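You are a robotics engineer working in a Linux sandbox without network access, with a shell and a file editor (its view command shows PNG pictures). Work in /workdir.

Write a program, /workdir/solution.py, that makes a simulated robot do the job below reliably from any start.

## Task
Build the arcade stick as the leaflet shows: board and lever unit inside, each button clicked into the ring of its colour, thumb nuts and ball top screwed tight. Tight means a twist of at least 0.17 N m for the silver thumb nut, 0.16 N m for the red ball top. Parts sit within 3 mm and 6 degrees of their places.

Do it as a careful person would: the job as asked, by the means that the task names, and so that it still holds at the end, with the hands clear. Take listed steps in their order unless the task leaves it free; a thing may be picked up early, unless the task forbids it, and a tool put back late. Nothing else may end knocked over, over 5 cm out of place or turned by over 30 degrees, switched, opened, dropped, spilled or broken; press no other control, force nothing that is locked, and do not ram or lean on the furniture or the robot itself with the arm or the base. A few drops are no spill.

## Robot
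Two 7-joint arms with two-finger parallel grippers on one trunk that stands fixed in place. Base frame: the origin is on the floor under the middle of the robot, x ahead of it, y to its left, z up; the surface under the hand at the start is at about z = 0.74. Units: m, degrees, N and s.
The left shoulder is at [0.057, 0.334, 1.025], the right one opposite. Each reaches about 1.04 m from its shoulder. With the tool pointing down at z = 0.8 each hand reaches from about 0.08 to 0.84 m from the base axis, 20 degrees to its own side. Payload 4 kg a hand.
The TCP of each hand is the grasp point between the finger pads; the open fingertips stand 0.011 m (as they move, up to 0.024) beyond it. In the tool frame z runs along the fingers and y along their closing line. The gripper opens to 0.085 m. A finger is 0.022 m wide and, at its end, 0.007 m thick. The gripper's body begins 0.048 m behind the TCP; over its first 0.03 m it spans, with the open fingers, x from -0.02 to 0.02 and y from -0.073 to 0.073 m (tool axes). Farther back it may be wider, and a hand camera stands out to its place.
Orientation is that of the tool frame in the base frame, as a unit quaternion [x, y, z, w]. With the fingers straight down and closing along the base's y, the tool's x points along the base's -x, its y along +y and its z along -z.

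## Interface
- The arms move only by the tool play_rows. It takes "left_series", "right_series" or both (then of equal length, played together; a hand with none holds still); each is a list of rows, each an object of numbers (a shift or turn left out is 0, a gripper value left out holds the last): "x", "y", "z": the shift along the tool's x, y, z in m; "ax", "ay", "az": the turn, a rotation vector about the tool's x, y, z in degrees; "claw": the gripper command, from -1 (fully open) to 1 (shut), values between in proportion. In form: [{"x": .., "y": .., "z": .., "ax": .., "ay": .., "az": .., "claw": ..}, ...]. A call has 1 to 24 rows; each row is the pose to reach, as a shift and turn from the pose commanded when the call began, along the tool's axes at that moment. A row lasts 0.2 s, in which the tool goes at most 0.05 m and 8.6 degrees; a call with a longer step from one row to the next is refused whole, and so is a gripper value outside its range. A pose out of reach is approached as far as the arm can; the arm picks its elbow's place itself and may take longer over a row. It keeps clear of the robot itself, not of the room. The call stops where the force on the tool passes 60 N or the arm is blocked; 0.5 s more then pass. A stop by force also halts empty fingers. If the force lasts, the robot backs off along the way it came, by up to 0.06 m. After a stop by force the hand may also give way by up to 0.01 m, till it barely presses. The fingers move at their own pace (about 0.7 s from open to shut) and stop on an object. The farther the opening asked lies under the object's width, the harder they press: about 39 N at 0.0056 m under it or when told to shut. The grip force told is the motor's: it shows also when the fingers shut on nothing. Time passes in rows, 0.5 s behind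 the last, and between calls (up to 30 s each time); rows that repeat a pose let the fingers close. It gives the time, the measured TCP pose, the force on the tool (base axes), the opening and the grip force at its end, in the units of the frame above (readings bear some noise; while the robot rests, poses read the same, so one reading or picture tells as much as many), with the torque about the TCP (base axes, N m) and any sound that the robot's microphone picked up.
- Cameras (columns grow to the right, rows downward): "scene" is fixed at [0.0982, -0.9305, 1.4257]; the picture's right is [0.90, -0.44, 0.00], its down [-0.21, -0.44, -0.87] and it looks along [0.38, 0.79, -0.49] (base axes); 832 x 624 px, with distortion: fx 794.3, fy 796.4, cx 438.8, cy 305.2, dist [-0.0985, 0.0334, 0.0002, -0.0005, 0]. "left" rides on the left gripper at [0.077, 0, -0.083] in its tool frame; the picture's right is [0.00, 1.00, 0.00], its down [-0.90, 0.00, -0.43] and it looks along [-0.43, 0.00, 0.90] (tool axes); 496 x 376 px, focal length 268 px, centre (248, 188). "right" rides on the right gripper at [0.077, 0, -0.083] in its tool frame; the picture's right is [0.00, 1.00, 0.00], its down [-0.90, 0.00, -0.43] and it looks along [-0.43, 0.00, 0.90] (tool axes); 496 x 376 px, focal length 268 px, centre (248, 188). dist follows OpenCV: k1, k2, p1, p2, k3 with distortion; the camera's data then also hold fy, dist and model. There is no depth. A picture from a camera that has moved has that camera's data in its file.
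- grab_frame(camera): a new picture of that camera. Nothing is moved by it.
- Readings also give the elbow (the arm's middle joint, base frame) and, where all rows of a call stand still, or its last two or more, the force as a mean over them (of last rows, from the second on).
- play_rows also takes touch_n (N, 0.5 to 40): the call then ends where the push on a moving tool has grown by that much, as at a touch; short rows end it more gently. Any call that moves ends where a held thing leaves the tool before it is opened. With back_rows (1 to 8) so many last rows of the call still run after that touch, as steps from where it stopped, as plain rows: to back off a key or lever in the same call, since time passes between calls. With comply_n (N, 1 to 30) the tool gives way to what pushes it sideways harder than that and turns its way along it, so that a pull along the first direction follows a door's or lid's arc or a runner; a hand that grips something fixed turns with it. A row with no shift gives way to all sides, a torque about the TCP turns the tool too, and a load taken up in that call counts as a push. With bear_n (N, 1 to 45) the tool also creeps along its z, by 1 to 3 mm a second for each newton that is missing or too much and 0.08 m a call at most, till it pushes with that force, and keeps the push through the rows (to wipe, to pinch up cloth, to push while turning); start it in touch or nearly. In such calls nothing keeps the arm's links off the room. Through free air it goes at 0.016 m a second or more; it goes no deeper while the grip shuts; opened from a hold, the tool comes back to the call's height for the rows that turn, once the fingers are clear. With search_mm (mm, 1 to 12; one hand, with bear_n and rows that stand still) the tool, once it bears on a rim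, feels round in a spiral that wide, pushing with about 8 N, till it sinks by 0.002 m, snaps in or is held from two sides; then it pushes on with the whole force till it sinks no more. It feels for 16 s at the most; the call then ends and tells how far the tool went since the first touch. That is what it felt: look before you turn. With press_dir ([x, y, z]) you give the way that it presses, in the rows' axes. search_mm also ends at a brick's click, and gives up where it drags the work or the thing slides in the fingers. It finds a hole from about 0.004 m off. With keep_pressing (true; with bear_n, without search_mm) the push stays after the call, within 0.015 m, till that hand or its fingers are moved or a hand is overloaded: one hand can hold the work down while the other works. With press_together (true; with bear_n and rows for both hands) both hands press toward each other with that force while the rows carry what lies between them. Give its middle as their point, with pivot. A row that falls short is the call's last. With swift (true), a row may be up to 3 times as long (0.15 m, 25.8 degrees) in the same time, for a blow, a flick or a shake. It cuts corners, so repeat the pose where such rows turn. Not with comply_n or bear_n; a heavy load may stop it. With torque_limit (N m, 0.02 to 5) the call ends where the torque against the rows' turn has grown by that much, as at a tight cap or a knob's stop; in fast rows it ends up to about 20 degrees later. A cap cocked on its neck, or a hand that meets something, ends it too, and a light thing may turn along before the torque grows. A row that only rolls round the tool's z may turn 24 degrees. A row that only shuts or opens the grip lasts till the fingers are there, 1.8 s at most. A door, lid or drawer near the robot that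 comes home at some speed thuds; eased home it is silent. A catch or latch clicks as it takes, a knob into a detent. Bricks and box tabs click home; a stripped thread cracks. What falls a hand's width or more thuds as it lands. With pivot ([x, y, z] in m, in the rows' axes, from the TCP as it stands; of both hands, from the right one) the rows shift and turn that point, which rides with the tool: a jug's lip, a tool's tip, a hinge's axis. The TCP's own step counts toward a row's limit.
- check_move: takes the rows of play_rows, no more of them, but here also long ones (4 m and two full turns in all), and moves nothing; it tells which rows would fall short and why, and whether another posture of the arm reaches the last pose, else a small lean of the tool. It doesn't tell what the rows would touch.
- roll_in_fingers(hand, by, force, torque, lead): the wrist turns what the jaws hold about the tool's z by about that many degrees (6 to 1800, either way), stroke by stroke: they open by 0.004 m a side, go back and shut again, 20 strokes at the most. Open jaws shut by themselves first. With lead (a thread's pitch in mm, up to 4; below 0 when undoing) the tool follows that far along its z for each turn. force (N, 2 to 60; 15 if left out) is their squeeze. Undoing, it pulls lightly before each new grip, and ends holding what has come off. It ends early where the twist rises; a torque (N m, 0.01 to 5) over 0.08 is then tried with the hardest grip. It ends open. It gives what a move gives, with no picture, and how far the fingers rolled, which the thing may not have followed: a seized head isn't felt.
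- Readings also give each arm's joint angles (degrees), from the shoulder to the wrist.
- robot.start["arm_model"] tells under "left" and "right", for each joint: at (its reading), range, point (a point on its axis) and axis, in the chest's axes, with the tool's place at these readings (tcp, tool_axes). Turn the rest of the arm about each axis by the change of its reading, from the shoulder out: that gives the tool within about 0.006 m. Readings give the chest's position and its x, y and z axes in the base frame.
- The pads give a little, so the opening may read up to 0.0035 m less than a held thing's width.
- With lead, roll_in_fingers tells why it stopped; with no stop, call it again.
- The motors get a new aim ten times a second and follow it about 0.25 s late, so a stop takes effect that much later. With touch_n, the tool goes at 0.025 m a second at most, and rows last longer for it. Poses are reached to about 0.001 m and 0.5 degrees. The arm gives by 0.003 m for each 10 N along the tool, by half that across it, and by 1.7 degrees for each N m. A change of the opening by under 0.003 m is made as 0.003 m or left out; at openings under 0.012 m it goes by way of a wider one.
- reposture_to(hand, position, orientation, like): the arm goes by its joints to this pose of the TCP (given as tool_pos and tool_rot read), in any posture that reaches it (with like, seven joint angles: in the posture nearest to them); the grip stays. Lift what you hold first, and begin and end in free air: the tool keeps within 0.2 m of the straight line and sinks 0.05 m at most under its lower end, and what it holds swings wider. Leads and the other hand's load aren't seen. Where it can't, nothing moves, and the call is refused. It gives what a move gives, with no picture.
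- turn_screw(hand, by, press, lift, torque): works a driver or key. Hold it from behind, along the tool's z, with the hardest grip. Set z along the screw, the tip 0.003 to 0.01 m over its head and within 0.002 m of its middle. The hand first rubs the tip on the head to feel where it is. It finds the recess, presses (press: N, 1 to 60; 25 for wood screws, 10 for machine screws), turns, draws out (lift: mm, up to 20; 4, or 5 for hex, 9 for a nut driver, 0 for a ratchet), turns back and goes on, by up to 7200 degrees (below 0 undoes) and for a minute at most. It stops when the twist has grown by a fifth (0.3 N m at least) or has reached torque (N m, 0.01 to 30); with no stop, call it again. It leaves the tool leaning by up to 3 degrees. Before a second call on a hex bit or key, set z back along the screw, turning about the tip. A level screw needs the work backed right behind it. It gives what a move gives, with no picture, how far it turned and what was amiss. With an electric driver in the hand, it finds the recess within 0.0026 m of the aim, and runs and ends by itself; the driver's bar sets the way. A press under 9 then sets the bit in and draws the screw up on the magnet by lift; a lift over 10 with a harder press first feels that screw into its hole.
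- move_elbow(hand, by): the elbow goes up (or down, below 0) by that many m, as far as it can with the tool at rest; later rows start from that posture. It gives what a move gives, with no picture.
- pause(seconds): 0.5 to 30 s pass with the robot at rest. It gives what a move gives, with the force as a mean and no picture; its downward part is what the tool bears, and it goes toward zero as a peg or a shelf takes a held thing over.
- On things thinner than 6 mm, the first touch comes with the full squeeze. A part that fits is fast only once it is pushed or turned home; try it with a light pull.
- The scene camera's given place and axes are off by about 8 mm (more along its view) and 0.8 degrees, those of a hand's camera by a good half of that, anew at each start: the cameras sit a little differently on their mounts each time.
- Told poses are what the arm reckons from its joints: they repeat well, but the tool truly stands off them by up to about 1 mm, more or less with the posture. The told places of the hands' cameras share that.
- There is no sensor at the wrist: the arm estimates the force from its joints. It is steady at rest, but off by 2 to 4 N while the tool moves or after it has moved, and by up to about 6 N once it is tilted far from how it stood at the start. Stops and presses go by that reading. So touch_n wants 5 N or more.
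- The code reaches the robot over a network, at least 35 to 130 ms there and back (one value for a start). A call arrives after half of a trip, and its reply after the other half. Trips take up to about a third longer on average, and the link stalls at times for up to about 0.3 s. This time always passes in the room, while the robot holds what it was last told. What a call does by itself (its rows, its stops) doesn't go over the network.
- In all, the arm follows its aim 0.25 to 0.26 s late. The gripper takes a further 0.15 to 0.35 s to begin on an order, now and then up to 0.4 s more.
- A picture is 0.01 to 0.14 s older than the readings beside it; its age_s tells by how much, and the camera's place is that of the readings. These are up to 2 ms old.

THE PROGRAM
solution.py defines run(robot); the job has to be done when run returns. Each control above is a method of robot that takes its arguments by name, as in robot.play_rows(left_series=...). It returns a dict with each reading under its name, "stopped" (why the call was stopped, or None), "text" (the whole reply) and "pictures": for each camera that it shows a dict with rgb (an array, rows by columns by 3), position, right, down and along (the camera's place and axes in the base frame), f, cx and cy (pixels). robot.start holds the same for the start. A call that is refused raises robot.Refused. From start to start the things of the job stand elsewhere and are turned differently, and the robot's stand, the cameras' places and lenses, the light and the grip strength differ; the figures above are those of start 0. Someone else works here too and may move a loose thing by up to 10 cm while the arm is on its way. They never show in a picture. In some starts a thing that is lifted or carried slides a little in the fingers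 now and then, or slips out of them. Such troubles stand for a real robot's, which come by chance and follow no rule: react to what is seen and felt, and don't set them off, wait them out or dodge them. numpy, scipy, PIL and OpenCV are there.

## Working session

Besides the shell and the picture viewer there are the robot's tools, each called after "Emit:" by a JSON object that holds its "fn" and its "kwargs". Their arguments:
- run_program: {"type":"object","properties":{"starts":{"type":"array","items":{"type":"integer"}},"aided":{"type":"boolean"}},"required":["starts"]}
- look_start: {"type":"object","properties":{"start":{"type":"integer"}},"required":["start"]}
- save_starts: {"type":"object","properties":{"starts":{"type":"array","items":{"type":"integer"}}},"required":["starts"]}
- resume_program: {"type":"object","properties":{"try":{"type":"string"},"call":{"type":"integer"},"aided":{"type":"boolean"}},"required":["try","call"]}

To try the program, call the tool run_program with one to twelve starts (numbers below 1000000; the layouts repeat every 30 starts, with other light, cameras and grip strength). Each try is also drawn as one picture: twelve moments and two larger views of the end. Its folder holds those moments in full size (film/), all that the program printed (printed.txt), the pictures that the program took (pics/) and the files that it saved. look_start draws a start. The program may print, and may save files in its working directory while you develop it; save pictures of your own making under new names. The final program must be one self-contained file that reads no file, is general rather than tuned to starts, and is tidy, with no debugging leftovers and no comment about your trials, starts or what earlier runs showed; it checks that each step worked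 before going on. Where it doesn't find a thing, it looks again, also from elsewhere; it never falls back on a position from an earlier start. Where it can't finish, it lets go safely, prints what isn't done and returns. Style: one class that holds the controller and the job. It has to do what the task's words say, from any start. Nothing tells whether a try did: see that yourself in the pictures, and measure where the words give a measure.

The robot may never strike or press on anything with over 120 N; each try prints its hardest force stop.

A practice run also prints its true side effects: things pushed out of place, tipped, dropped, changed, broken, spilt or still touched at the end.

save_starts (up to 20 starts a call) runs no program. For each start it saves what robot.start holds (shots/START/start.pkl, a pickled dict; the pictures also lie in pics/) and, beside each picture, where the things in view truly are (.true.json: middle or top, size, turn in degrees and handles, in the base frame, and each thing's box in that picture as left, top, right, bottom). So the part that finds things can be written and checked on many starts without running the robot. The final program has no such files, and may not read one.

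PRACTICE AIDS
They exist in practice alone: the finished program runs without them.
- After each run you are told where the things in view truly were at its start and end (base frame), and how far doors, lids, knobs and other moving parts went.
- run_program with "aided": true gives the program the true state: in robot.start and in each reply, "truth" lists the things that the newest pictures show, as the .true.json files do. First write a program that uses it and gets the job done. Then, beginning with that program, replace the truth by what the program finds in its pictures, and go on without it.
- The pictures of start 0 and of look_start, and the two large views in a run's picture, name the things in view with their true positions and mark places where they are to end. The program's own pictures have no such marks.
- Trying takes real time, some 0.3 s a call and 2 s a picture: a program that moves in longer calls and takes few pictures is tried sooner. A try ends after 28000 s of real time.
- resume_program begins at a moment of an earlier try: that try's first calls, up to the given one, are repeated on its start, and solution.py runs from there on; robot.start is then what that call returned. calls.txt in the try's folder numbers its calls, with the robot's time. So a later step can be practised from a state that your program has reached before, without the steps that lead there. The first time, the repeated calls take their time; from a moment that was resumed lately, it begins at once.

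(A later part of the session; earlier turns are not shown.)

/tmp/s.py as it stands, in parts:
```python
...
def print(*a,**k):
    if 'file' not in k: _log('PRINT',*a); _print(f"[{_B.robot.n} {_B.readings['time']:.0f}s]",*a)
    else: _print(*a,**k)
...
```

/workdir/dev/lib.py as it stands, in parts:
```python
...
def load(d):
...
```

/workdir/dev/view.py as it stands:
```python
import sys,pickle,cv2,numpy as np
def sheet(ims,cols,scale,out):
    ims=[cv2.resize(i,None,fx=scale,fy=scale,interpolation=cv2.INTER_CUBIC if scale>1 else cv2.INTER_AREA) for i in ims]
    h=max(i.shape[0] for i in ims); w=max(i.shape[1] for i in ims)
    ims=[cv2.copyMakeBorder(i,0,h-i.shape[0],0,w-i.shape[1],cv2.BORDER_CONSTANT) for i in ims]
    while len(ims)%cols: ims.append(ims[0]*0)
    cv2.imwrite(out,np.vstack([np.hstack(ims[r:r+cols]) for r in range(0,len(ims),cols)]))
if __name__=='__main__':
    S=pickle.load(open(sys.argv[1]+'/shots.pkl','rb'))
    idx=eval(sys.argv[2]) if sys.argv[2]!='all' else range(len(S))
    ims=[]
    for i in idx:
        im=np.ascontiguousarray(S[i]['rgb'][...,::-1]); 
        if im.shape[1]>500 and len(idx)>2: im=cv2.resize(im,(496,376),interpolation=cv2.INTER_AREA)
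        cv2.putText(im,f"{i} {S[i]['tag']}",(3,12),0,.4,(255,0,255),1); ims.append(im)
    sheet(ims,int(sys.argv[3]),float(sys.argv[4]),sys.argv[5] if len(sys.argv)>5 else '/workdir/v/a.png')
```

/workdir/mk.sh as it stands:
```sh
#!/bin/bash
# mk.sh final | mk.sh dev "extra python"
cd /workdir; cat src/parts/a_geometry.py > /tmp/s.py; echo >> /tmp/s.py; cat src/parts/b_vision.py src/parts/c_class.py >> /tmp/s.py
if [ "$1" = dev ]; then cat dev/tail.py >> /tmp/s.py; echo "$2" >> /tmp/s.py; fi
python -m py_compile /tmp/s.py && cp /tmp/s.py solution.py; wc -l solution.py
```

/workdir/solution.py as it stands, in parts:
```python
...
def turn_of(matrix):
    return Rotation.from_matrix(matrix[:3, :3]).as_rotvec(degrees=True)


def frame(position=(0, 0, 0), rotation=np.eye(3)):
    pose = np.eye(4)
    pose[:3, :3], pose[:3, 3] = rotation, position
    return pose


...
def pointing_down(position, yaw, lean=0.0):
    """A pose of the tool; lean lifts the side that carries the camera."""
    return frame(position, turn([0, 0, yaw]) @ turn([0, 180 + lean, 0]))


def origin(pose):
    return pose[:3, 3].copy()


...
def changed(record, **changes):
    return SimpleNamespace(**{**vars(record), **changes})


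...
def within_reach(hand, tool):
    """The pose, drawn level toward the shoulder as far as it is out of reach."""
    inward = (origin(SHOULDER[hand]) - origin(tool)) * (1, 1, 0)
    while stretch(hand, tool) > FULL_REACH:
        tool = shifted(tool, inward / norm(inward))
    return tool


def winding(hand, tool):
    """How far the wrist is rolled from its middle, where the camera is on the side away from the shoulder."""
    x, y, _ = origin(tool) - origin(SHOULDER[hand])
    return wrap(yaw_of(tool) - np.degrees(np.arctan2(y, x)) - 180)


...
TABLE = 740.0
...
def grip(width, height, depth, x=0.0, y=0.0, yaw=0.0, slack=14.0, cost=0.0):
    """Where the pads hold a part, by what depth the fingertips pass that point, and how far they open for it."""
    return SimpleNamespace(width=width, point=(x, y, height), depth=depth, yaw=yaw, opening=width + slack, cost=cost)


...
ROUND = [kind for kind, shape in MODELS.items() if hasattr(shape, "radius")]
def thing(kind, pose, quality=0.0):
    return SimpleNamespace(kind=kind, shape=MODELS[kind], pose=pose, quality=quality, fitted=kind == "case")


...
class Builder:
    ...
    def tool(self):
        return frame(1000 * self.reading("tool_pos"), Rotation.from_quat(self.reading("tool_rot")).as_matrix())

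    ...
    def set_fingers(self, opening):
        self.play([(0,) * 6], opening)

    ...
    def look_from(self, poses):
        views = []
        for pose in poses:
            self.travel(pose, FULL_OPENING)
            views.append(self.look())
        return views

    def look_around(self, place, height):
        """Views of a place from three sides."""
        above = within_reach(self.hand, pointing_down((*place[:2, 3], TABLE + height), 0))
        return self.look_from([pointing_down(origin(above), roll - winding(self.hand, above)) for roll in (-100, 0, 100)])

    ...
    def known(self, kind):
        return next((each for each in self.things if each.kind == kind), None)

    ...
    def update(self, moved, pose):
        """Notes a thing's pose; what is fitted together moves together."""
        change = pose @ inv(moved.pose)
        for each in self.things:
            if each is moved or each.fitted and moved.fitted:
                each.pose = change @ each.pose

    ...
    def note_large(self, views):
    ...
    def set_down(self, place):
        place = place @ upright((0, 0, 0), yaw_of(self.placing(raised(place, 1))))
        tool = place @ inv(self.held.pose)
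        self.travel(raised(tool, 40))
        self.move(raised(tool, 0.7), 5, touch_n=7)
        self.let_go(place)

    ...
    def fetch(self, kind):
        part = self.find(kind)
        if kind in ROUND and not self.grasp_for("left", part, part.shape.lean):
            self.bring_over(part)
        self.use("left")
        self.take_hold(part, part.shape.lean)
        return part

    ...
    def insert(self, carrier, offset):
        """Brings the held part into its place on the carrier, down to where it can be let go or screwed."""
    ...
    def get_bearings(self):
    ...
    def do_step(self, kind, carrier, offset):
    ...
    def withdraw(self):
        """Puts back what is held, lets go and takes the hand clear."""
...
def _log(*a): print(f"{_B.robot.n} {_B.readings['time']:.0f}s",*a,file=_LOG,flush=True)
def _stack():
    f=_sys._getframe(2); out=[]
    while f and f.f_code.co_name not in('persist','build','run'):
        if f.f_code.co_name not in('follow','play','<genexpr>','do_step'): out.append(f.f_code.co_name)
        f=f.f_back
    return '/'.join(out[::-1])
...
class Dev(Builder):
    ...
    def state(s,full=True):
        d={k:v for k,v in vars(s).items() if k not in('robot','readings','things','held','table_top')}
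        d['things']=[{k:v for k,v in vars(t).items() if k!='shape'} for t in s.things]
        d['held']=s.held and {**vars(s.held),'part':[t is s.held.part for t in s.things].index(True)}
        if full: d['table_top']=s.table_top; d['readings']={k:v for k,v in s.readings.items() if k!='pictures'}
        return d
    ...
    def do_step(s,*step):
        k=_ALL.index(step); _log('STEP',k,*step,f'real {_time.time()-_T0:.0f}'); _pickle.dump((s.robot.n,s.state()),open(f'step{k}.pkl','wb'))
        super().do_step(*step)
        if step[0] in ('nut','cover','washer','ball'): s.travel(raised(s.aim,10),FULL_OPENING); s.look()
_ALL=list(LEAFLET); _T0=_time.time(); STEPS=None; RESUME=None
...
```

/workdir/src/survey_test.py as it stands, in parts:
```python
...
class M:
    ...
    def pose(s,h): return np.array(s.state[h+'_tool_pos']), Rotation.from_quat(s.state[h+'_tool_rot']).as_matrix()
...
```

```bash
cd /workdir && ls runs/025_start161/v | tail -40 | tr '\n' ' '; cat dev/show.py; cat dev/crop.py; cat dev/lib.py | head -80
```

```text
0418.pkl 0421.pkl 0432.pkl 0434.pkl 0438.pkl 0441.pkl 0452.pkl 0454.pkl 0458.pkl 0461.pkl 0472.pkl 0474.pkl 0478.pkl 0482.pkl 0484.pkl 0486.pkl 0488.pkl 0490.pkl 0498.pkl 0500.pkl 0502.pkl 0504.pkl 0508.pkl 0510.pkl 0512.pkl 0514.pkl 0518.pkl 0520.pkl 0522.pkl 0524.pkl 0526.pkl 0530.pkl 0539.pkl 0541.pkl 0543.pkl 0545.pkl 0549.pkl 0551.pkl 0553.pkl 0555.pkl # show.py scale cols run:n,n,n ...   (suffix b = no overlay)
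exec(open('/workdir/dev/lib.py').read())
sc=float(sys.argv[1]); ims=[]
for a in sys.argv[3:]:
    r,ns=a.split(':'); r=r if 'start' in r else r.replace('_','_start')
    ims+=[overlay(get(r,int(n.rstrip('b'))),sc,n.endswith('b')) for n in ns.split(',')]
VW.sheet(ims,int(sys.argv[2]),1,'/workdir/v/a.png')
# crop.py scale cols gamma x0,y0,x1,y1 run:n,n
exec(open('/workdir/dev/lib.py').read())
sc=float(sys.argv[1]); g=float(sys.argv[3]); x0,y0,x1,y1=[int(int(k)*sc) for k in sys.argv[4].split(',')]; ims=[]
for a in sys.argv[5:]:
    r,ns=a.split(':'); r=r.replace('_','_start')
    for n in ns.split(','):
        v=get(r,int(n.rstrip('b'))); v.rgb=np.uint8(255*(v.rgb/255)**g); im=overlay(v,sc,n.endswith('b'))[y0:y1,x0:x1].copy(); cv2.putText(im,f'{r[-2:]} {n}',(3,12),0,.4,(255,0,255),1); ims.append(im)
VW.sheet(ims,int(sys.argv[2]),1,'/workdir/v/a.png')
import sys,glob,pickle,time; sys.path.insert(0,'/workdir/dev')
import view as VW
exec(open('/workdir/src/parts/a_geometry.py').read()+open('/workdir/src/parts/b_vision.py').read())
np.set_printoptions(linewidth=200,suppress=True,precision=2)
def mkview(s,mount=np.eye(4)):
    h=s['cam']; R=Rotation.from_matrix(np.array([s['right'],s['down'],s['along']]).T).as_matrix(); told=frame(1000*np.array(s['position']),R)
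    v=SimpleNamespace(rgb=s['rgb'],image=cv2.GaussianBlur(s['rgb'].astype(np.float32),(0,0),.7),told=told,camera=told@mount,focal=s['f'],centre=np.array([s['cx'],s['cy']])-.5,tag=s['tag'],hand=h,
       tool=frame(1000*np.array(s['st'][h+'_tool_pos']),Rotation.from_quat(s['st'][h+'_tool_rot']).as_matrix()),opening=1000*s['st'][h+'_gripper_width'])
    v.clear=np.zeros(s['rgb'].shape[:2],np.uint8); v.clear[1:333,1:-1]=1
    for f in finger_faces(v.opening): fill(v.clear,project(v,placed(v.tool,np.vstack([f,f-(0,0,30)]))),0)
    v.clear=cv2.erode(v.clear,np.ones((7,7),np.uint8))
    return v
def tone(vs):
    F=np.concatenate([tones(v.rgb)[v.rgb.max(2)<250] for v in vs]); m=(F[:,0]+F[:,1]>.25)&(F[:,0]+F[:,1]<.9)&(F[:,2]>4.6); return np.median(F[m],0)
def truths(S):
    T={}
    for s in S:
        for t in s['st']['truth']: T[(t['name'],*t['centre'])]=t
    return list(T.values())
def draw(v,items,sc=2):
    im=cv2.resize(v.rgb[...,::-1],None,fx=sc,fy=sc,interpolation=cv2.INTER_CUBIC)
    for shape,pose in items:
        sh=MODELS[shape] if isinstance(shape,str) else shape; P=expected_edges(v,sh,pose)[0]
        if not len(P): P=placed(pose,np.vstack([edges(o)[:,:3] for o in sh.solids]))
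        for u in project(v,P):
            if abs(u).max()<2000: cv2.circle(im,(int(round((u[0]+.5)*sc-.5)),int(round((u[1]+.5)*sc-.5))),1 if sc>1.5 else 0,(255,255,0),-1)
    return im
def load(d):
    S=pickle.load(open(d+'/shots.pkl','rb')); V=[]
    for h in('left','right'):
        sv=[mkview(s) for s in S if s['cam']==h and s['tag']=='survey']; v=sv[0]; tn=tone(sv)
        v.image=np.minimum(np.max([x.image for x in sv],0),127); v.clear[:]=1
        r=fit_edges([v],pads_model(v.opening),v.tool,(0,)*6,mount_freedom=(5,5,8,0,0,0),reaches=(24,20,16,10,6,4,3,2,2))
        for s in S:
            if s['cam']==h: v=mkview(s,r.mount); v.masks=colour_masks(v.rgb,tn); V.append(v)
    return V,truths(S)
def get(run,n):
    d=pickle.load(open(glob.glob(f'/workdir/runs/{run}/v/{n:04d}.pkl')[0],'rb')); rgb=cv2.imdecode(d['png'],1); st=d['state']
    v=SimpleNamespace(**d['view'],rgb=rgb,image=cv2.GaussianBlur(rgb.astype(np.float32),(0,0),.7),masks=colour_masks(rgb,st['table_tone'][st['hand']]),stack=d['stack'],n=n,truth=d['truth'],run=run)
    v.clear=np.zeros(rgb.shape[:2],np.uint8); v.clear[1:333,1:-1]=1
    for f in finger_faces(v.opening): fill(v.clear,project(v,placed(v.tool,np.vstack([f,f-(0,0,30)]))),0)
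    v.clear=cv2.erode(v.clear,np.ones((7,7),np.uint8))
    v.things=[SimpleNamespace(**t,shape=MODELS[t['kind']]) for t in st['things']]; v.held=st['held'] and SimpleNamespace(**{**st['held'],'part':v.things[st['held']['part']]})
    return v
def calls(run): return [int(f[-8:-4]) for f in sorted(glob.glob(f'/workdir/runs/{run}/v/*.pkl'))]
def overlay(v,sc=1,bare=False):
    it=[(t.shape,v.tool@v.held.pose if v.held and t is v.held.part else t.pose) for t in v.things if t.kind not in('leaflet','rest','spool')]
    im=draw(v,[] if bare else it,sc); cv2.putText(im,f'{v.run[-5:]} {v.n} {v.stack[-30:]}',(3,12),0,.4,(255,0,255),1); return im
```

```bash
cd /workdir && python dev/show.py 1 3 025_161:478b,482b,484b,488b,490b,530b
```

```text
(no output)
```

View /workdir/v/a.png

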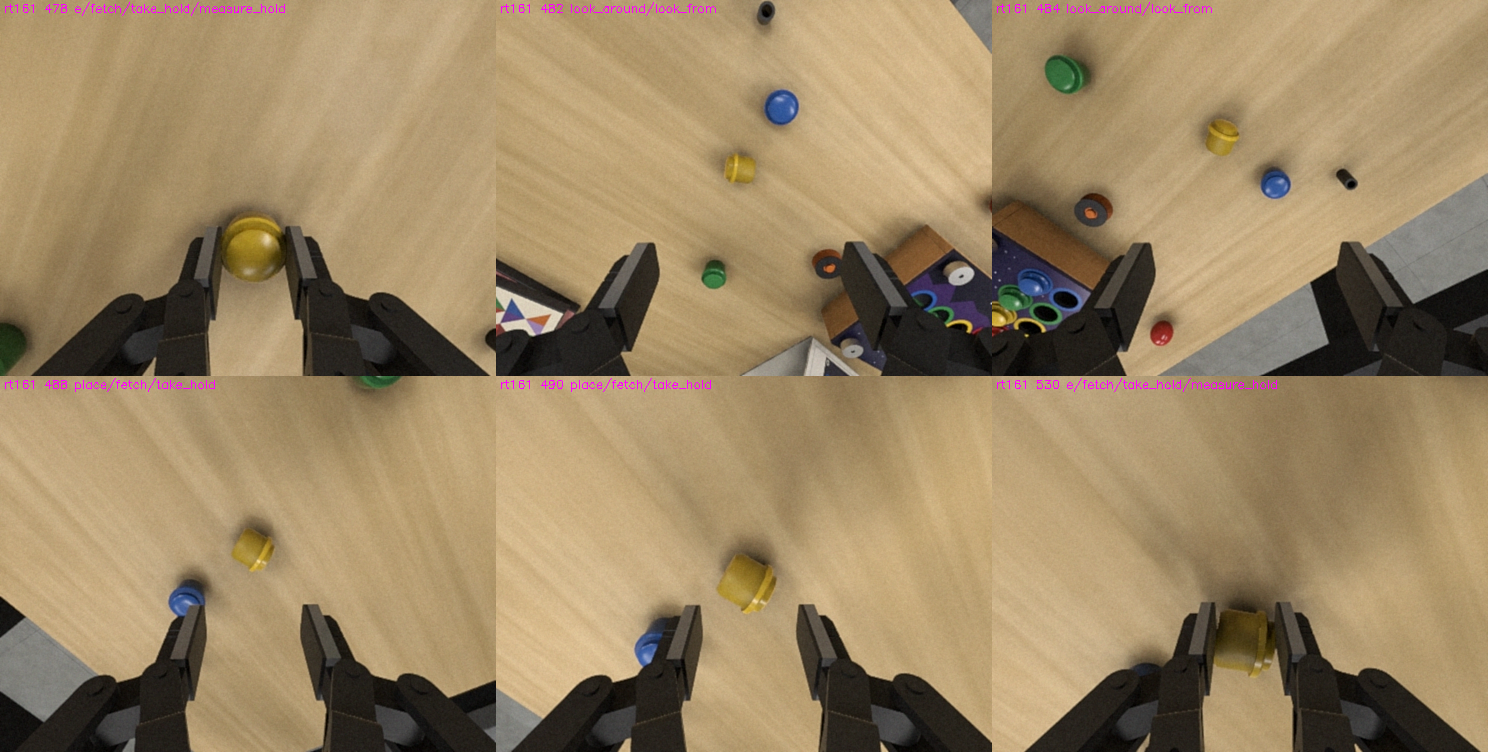

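```bash
cd /workdir && W=200 ./lg 025_177 29 46 | cut -c1-220; echo; W=200 ./lg 025_164 28 48 | cut -c1-200
```

```text
29 61s l take/move 1 [456.6 359. 791.7] y-176 l0 e [-0. 0.4 0.1] F [-0.3 -0.1 -1.] Tz 0.0 w59.2 g0 J10
30 63s l take/move 6 [456.1 358.9 763.7] y-176 l0 e [-0.5 0.3 0.1] F [1.7 1.1 1.3] Tz 0.0 w59.2 g0 J12
31 65s l take/fing 1 [456.8 358. 763.7] y-176 l0 e [0.2 -0.6 0.1] F [1.5 1.7 -0.4] Tz 0.02 w44.8 g51 J11
32 65s FIT take/measure_hold d [0.1 0.43 -0.36] r [0.14 -0.23 0.08] at [0.01 -0.25 23.34] yaw 179.82 n 172 sup 0.78
33 66s l insert/travel/rise/move 3 [457.1 358.8 843.7] y-176 l0 e [0.5 0.2 0.4] F [0.2 2. -1.4] Tz -0.02 w44.8 g50 J9
34 68s l insert/travel 14 [570.3 228.3 843.7] y122 l0 e [-67.1 75.6 15.4] F [1. 0.1 3.2] Tz 0.0 w33.1 g1 J44 STOP stopped in row 8 (left hand): the held thing left the tool; the commanded pose is now 
34 68s PRINT Trying again: the board slipped out of the fingers.
35 70s l look_around/look_from/travel/rise/move 4 [570.4 228.4 940.2] y122 l0 e [0.1 0.1 0.2] F [0.8 -0.2 0.8] Tz -0.14 w0.0 g37 J44
36 72s l look_around/look_from/travel 9 [570.9 228.3 940.] y69 l0 e [0.6 -0. 0.] F [0.7 0.8 -1.2] Tz 0.01 w85.1 g0 J91
38 76s l look_around/look_from/travel 15 [570.6 228.6 939.9] y169 l0 e [0.3 0.3 -0.1] F [1.4 1. -0.7] Tz 0.08 w85.1 g0 J3
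40 80s l look_around/look_from/travel 15 [569.7 228.6 939.6] y-91 l0 e [-0.6 0.3 -0.4] F [3.2 1.4 -0.3] Tz 0.06 w85.1 g0 J-85
42 87s l take/travel 17 [482.9 281.6 863.8] y168 l0 e [0. -0. 0.2] F [-1.2 -0.3 -0.3] Tz -0.11 w59.2 g0 J10
43 87s FIT take/confirm d [0.5 0.38 0.] r [0. 0. 0.16] at [483.38 281.99 740.] yaw -12.07 n 159 sup 0.99
44 89s l take/travel 5 [482.8 281.8 798.5] y168 l0 e [-0.6 -0.2 -0.1] F [-0.1 0.6 -0.3] Tz -0.09 w59.2 g0 J11
45 89s FIT take/confirm d [-0.1 0.43 0.] r [0. 0. -0.08] at [483.29 282.43 740.] yaw -12.15 n 145 sup 0.90
46 90s l take/move 1 [483.5 282.4 791.6] y168 l0 e [0.2 -0. 0.] F [2. 1.3 -1.1] Tz 0.01 w59.2 g0 J11

28 59s l uncover/slide_panel/take/travel 6 [649.8 471.9 888.2] y92 l0 e [0.3 0.3 0.4] F [0.9 -1.2 2.2] Tz -0.04 w32.0 g0 J100
29 59s FIT uncover/slide_panel/take/confirm d [-0.16 -0. 0.] r [0. 0. -0.02] at [663.1 464.01 762.] yaw -88.18 n 756 sup 1.00
30 61s l uncover/slide_panel/take/travel 5 [649.2 471.4 822.6] y92 l0 e [-0.1 -0.2 -0.2] F [-0.6 -0.3 2.] Tz 0.13 w32.0 g0 J100
31 61s FIT uncover/slide_panel/take/confirm d [-0. 0.16 0.] r [0. 0. 0.01] at [663.09 464.17 762.] yaw -88.17 n 626 sup 0.95
32 62s l uncover/slide_panel/take/move 1 [649.9 471.3 816.2] y92 l0 e [0.6 -0.4 0.4] F [0.5 -0.7 0.8] Tz 0.09 w32.0 g0 J100
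33 63s l uncover/slide_panel/take/move 6 [649.3 471.7 787.4] y92 l0 e [-0. -0. -0.4] F [-0.8 -1.7 2.6] Tz 0.12 w32.0 g0 J100
34 65s l uncover/slide_panel/take/fing 1 [649.7 471.5 790.4] y92 l0 e [0.4 -0.2 2.6] F [-1.8 -0.7 4.3] Tz 0.0 w0.0 g33 J100
35 66s l uncover/slide_panel/take/fing 1 [649.5 471.5 790.4] y92 l0 e [0.2 -0.2 2.6] F [-0.6 0.4 0.4] Tz -0.01 w32.0 g0 J100
35 66s PRINT Trying again: the fingers missed the panel.
36 68s l look_around/look_from/travel/rise/move 6 [649.7 471.6 940.9] y92 l0 e [0.4 -0.1 0.9] F [0.4 1.3 1.3] Tz -0.09 w32.0 g0 J100
37 70s l look_around/look_from/travel 3 [649.6 471.4 940.4] y94 l0 e [0.1 -0.1 0.4] F [0.7 0.7 0.2] Tz -0.1 w85.3 g0 J99
39 74s l look_around/look_from/travel 15 [649.6 471.4 939.9] y-167 l0 e [0.1 -0.1 -0.1] F [-0.5 -0.7 2.4] Tz 0.03 w85.3 g0 J9
41 77s l look_around/look_from/travel 15 [649.9 471.6 940.4] y-67 l0 e [0.4 0.1 0.4] F [0. 0.7 2.2] Tz -0.13 w85.3 g0 J-82
43 83s l uncover/slide_panel/take/travel 21 [649.4 471.5 940.2] y124 l0 e [0. -0.2 0.1] F [0.2 0.8 0.7] Tz 0.03 w32.0 g0 J71
44 85s l uncover/slide_panel/take/travel 7 [649.5 471.9 887.2] y92 l0 e [0.2 0.2 -0.6] F [-0.5 0.1 0.8] Tz 0.08 w32.0 g0 J100
45 85s FIT uncover/slide_panel/take/confirm d [4.58 0.25 0.] r [0. 0. -0.76] at [667.67 464.42 762.] yaw -88.93 n 760 sup 1.00
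46 87s l uncover/slide_panel/take/travel 5 [653.5 471.7 822.9] y91 l0 e [-0.5 -0.5 0.1] F [0. 0.2 1.3] Tz 0.12 w32.0 g0 J101
47 87s FIT uncover/slide_panel/take/confirm d [-0.06 0.11 0.] r [0. 0. -0.02] at [667.62 464.53 762.] yaw -88.95 n 627 sup 0.94
48 88s l uncover/slide_panel/take/move 1 [653.7 472.2 816.] y91 l0 e [-0.3 -0.1 0.2] F [-0.5 -0.4 1.8] Tz 0.08 w32.0 g0 J101
```

```bash
cd /workdir; python - <<'E'
import json,glob
f=sorted(glob.glob('shots/*/pics/*left.true.json'))[0]
d=json.load(open(f)); print(type(d)); 
for t in (d if isinstance(d,list) else d.get('things',d))[:20]: print(t)
E
```

```text
<class 'dict'>
{'name': 'arcade stick case', 'centre': [0.662, 0.246, 0.774], 'size': [0.28, 0.19, 0.068], 'yaw': -95.0, 'tilt': 0, 'foot_top_z': [0.74, 0.808], 'box': [191, 198, 363, 309]}
{'name': 'encoder board', 'centre': [0.542, 0.486, 0.745], 'size': [0.096, 0.045, 0.011], 'yaw': 58.0, 'tilt': 0, 'foot_top_z': [0.74, 0.751], 'box': [379, 167, 438, 213]}
{'name': 'lever unit', 'centre': [0.551, 0.667, 0.78], 'size': [0.054, 0.084, 0.08], 'yaw': -63.0, 'tilt': 0, 'foot_top_z': [0.74, 0.82]}
{'name': 'top panel', 'centre': [0.732, 0.568, 0.764], 'size': [0.28, 0.19, 0.005], 'yaw': -90.0, 'tilt': 0, 'foot_top_z': [0.762, 0.767], 'box': [352, 242, 496, 318]}
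{'name': 'shaft cover', 'centre': [0.524, 0.012, 0.754], 'size': [0.014, 0.014, 0.029], 'yaw': -73.0, 'tilt': 0, 'foot_top_z': [0.74, 0.769], 'box': [124, 177, 139, 192]}
{'name': 'dust washer', 'centre': [0.688, -0.016, 0.754], 'size': [0.038, 0.038, 0.002], 'yaw': -90.0, 'tilt': 0, 'foot_top_z': [0.753, 0.755]}
{'name': 'silver thumb nut', 'centre': [0.501, 0.394, 0.746], 'size': [0.025, 0.025, 0.013], 'yaw': 180.0, 'tilt': 0, 'foot_top_z': [0.74, 0.753], 'box': [353, 162, 371, 178]}
{'name': 'silver thumb nut', 'centre': [0.498, 0.074, 0.746], 'size': [0.025, 0.025, 0.013], 'yaw': 87.0, 'tilt': 0, 'foot_top_z': [0.74, 0.753], 'box': [159, 160, 176, 176]}
{'name': 'silver thumb nut', 'centre': [0.479, 0.028, 0.746], 'size': [0.025, 0.025, 0.013], 'yaw': -56.0, 'tilt': 0, 'foot_top_z': [0.74, 0.753], 'box': [128, 149, 146, 165]}
{'name': 'silver thumb nut', 'centre': [0.679, 0.07, 0.746], 'size': [0.025, 0.025, 0.013], 'yaw': 117.0, 'tilt': 0, 'foot_top_z': [0.74, 0.753], 'box': [170, 249, 184, 262]}
{'name': 'red arcade button', 'centre': [0.532, 0.321, 0.755], 'size': [0.033, 0.033, 0.03], 'yaw': 169.0, 'tilt': 0, 'foot_top_z': [0.74, 0.77], 'box': [306, 178, 328, 200]}
{'name': 'yellow arcade button', 'centre': [0.426, -0.041, 0.755], 'size': [0.033, 0.033, 0.03], 'yaw': 93.0, 'tilt': 0, 'foot_top_z': [0.74, 0.77], 'box': [69, 114, 98, 137]}
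{'name': 'green arcade button', 'centre': [0.636, -0.278, 0.755], 'size': [0.033, 0.033, 0.03], 'yaw': -26.0, 'tilt': 0, 'foot_top_z': [0.74, 0.77]}
{'name': 'blue arcade button', 'centre': [0.538, -0.034, 0.755], 'size': [0.033, 0.033, 0.03], 'yaw': 177.0, 'tilt': 0, 'foot_top_z': [0.74, 0.77], 'box': [93, 181, 117, 203]}
{'name': 'red arcade button', 'centre': [0.501, 0.143, 0.755], 'size': [0.033, 0.033, 0.03], 'yaw': 158.0, 'tilt': 0, 'foot_top_z': [0.74, 0.77], 'box': [198, 161, 219, 183]}
{'name': 'yellow arcade button', 'centre': [0.491, -0.264, 0.755], 'size': [0.033, 0.033, 0.03], 'yaw': 13.0, 'tilt': 0, 'foot_top_z': [0.74, 0.77]}
```

View /workdir/runs/025_start177/film.png

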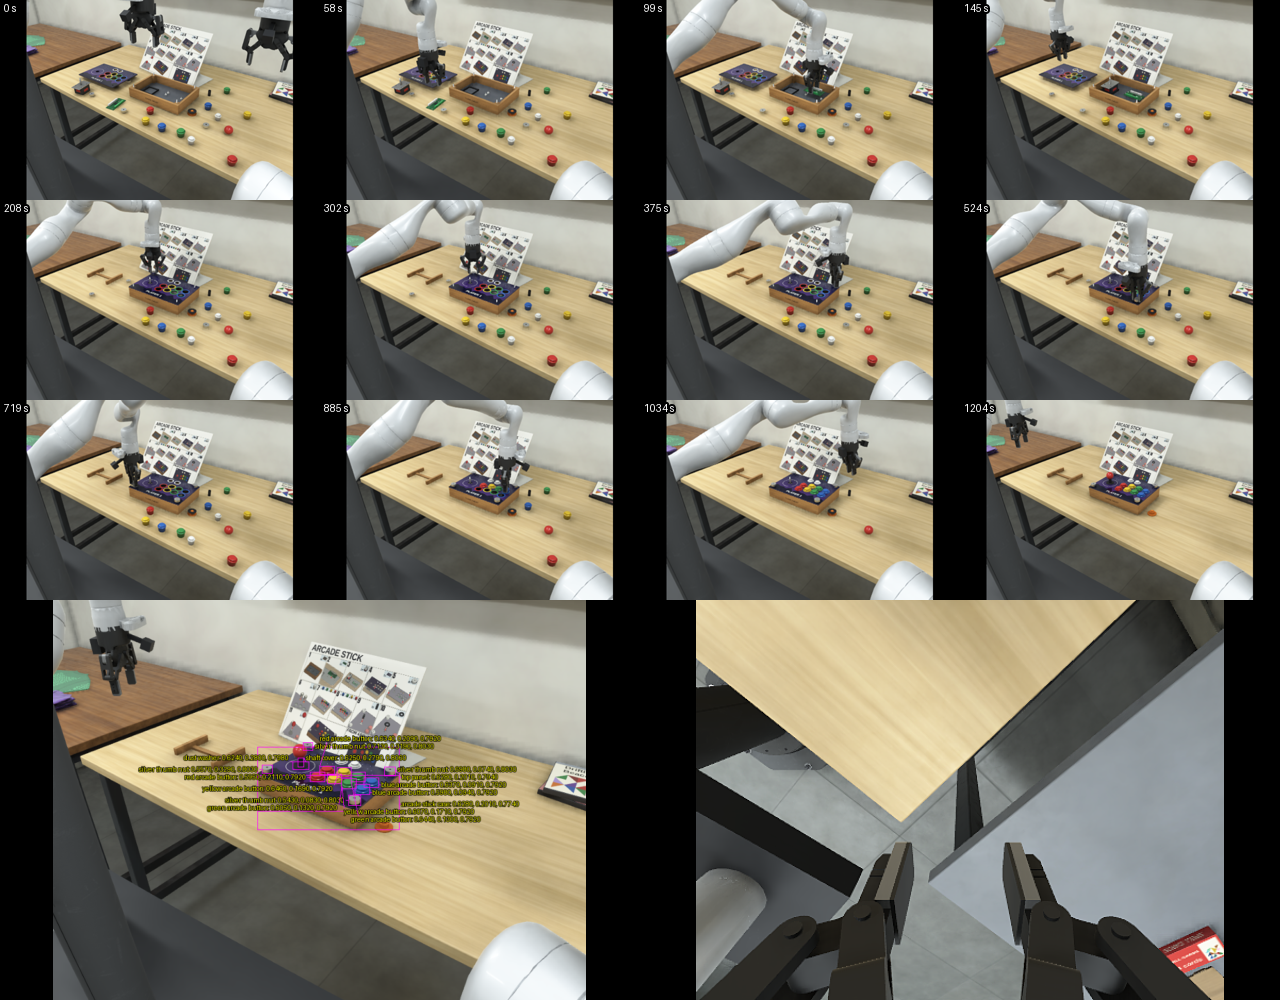

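```bash
cd /workdir
./mk.sh final && cp solution.py keep_final_025.py && cp -r src/parts src/parts_025
cat > dev/drop.py <<'E'
# induced drops
import random as _random
class Dev(Dev):
    drop_in=None
    def follow(s,poses,opening=None,**o):
        if s.drop_in is None or not s.held or 'travel' not in _stack(): return super().follow(poses,opening,**o)
        if s.drop_in>=min(len(poses),19): 
            s.drop_in=max(0,s.drop_in-len(poses))
            if 'rise' in _stack(): return super().follow(poses,opening,**o)
            s.drop_in=min(len(poses),19)-1
        k,s.drop_in=s.drop_in,None
        steps=[inv(s.aim)@p for p in (poses+3*poses[-1:])[:k+4]]
        rows=[dict(zip(("x","y","z","ax","ay","az"),[*(origin(t)/1000).tolist(),*turn_of(t).tolist()]),**({'claw':max(-1,1-2*(s.held.grip.width+_random.uniform(3.5,8))/85)} if i>=k else {})) for i,t in enumerate(steps)]
        s.readings.update(s.robot.play_rows(**{f"{s.hand}_series":rows})); s.aim=s.tool(); _log('DROP',s.held.part.kind,'row',k,'of',len(poses))
        s.set_fingers(0)
NAMES={'board':'board','lever':'lever','panel':'panel','nut':'nut','cover':'cover','washer':'washer','ball':'ball','white button':'white'}
def gather(s,plan):
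    _random.seed(int(1e4*s.tool()[0,3])); s.get_bearings()
    for k,times in plan:
        kind,carrier,offset=_ALL[k]
        if not times: s.do_step(kind,carrier,offset); continue
        for _ in range(times):
            try:
                part=s.fetch(kind); s.drop_in=_random.randint(1,12); start=part.pose
            except (RuntimeError,LookupError) as e: _log('FETCH',e); break
            try: s.insert(s.known(carrier) if carrier!='cover' else s.known('panel'),offset if carrier!='cover' else (-78,-8,30))
            except RuntimeError as e: _log('ERR',e)
            if s.held: s.set_down(start); s.drop_in=None; break
            seen={}; views=[]
            above=within_reach('left',pointing_down((*(s.tool()+start)[:2,3]/2,TABLE+200),0))
            for roll in (-100,0,100):
                views+=s.look_from([pointing_down(origin(above),roll-winding('left',above))])
                for t in s.readings.get('truth') or []:
                    if NAMES.get(kind,kind.split()[0]+' arcade') in t['name']: seen[tuple(t['centre'])]=t
            new=[t for c,t in seen.items() if all(o.kind!=kind or kind not in ROUND or norm(np.array(c[:2])*1000-o.pose[:2,3])>8 for o in s.things)]
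            for t in new[:1]:
                _log('LANDED',kind,t['centre'],'tilt',t['tilt'],'yaw',t['yaw'],t['foot_top_z'],'from',origin(start))
                views+=s.look_around(frame(1000*np.array(t['centre'])),1000*t['centre'][2]-TABLE+90)
                if kind in ROUND: s.things.append(changed(thing(kind,frame((*(1000*np.array(t['centre'][:2])),1000*t['foot_top_z'][0]))),fitted=True))
            if not new: _log('LANDED',kind,'unseen')
            if kind not in ROUND:
                s.note_large(views)
                if not part.quality: part.quality=1; break
    s.withdraw()
E
./mk.sh dev "$(cat dev/drop.py)
Dev.build=lambda s: gather(s,[(1,5),(0,5),(2,3)])"
```

```text
1140 solution.py
1252 solution.py
```

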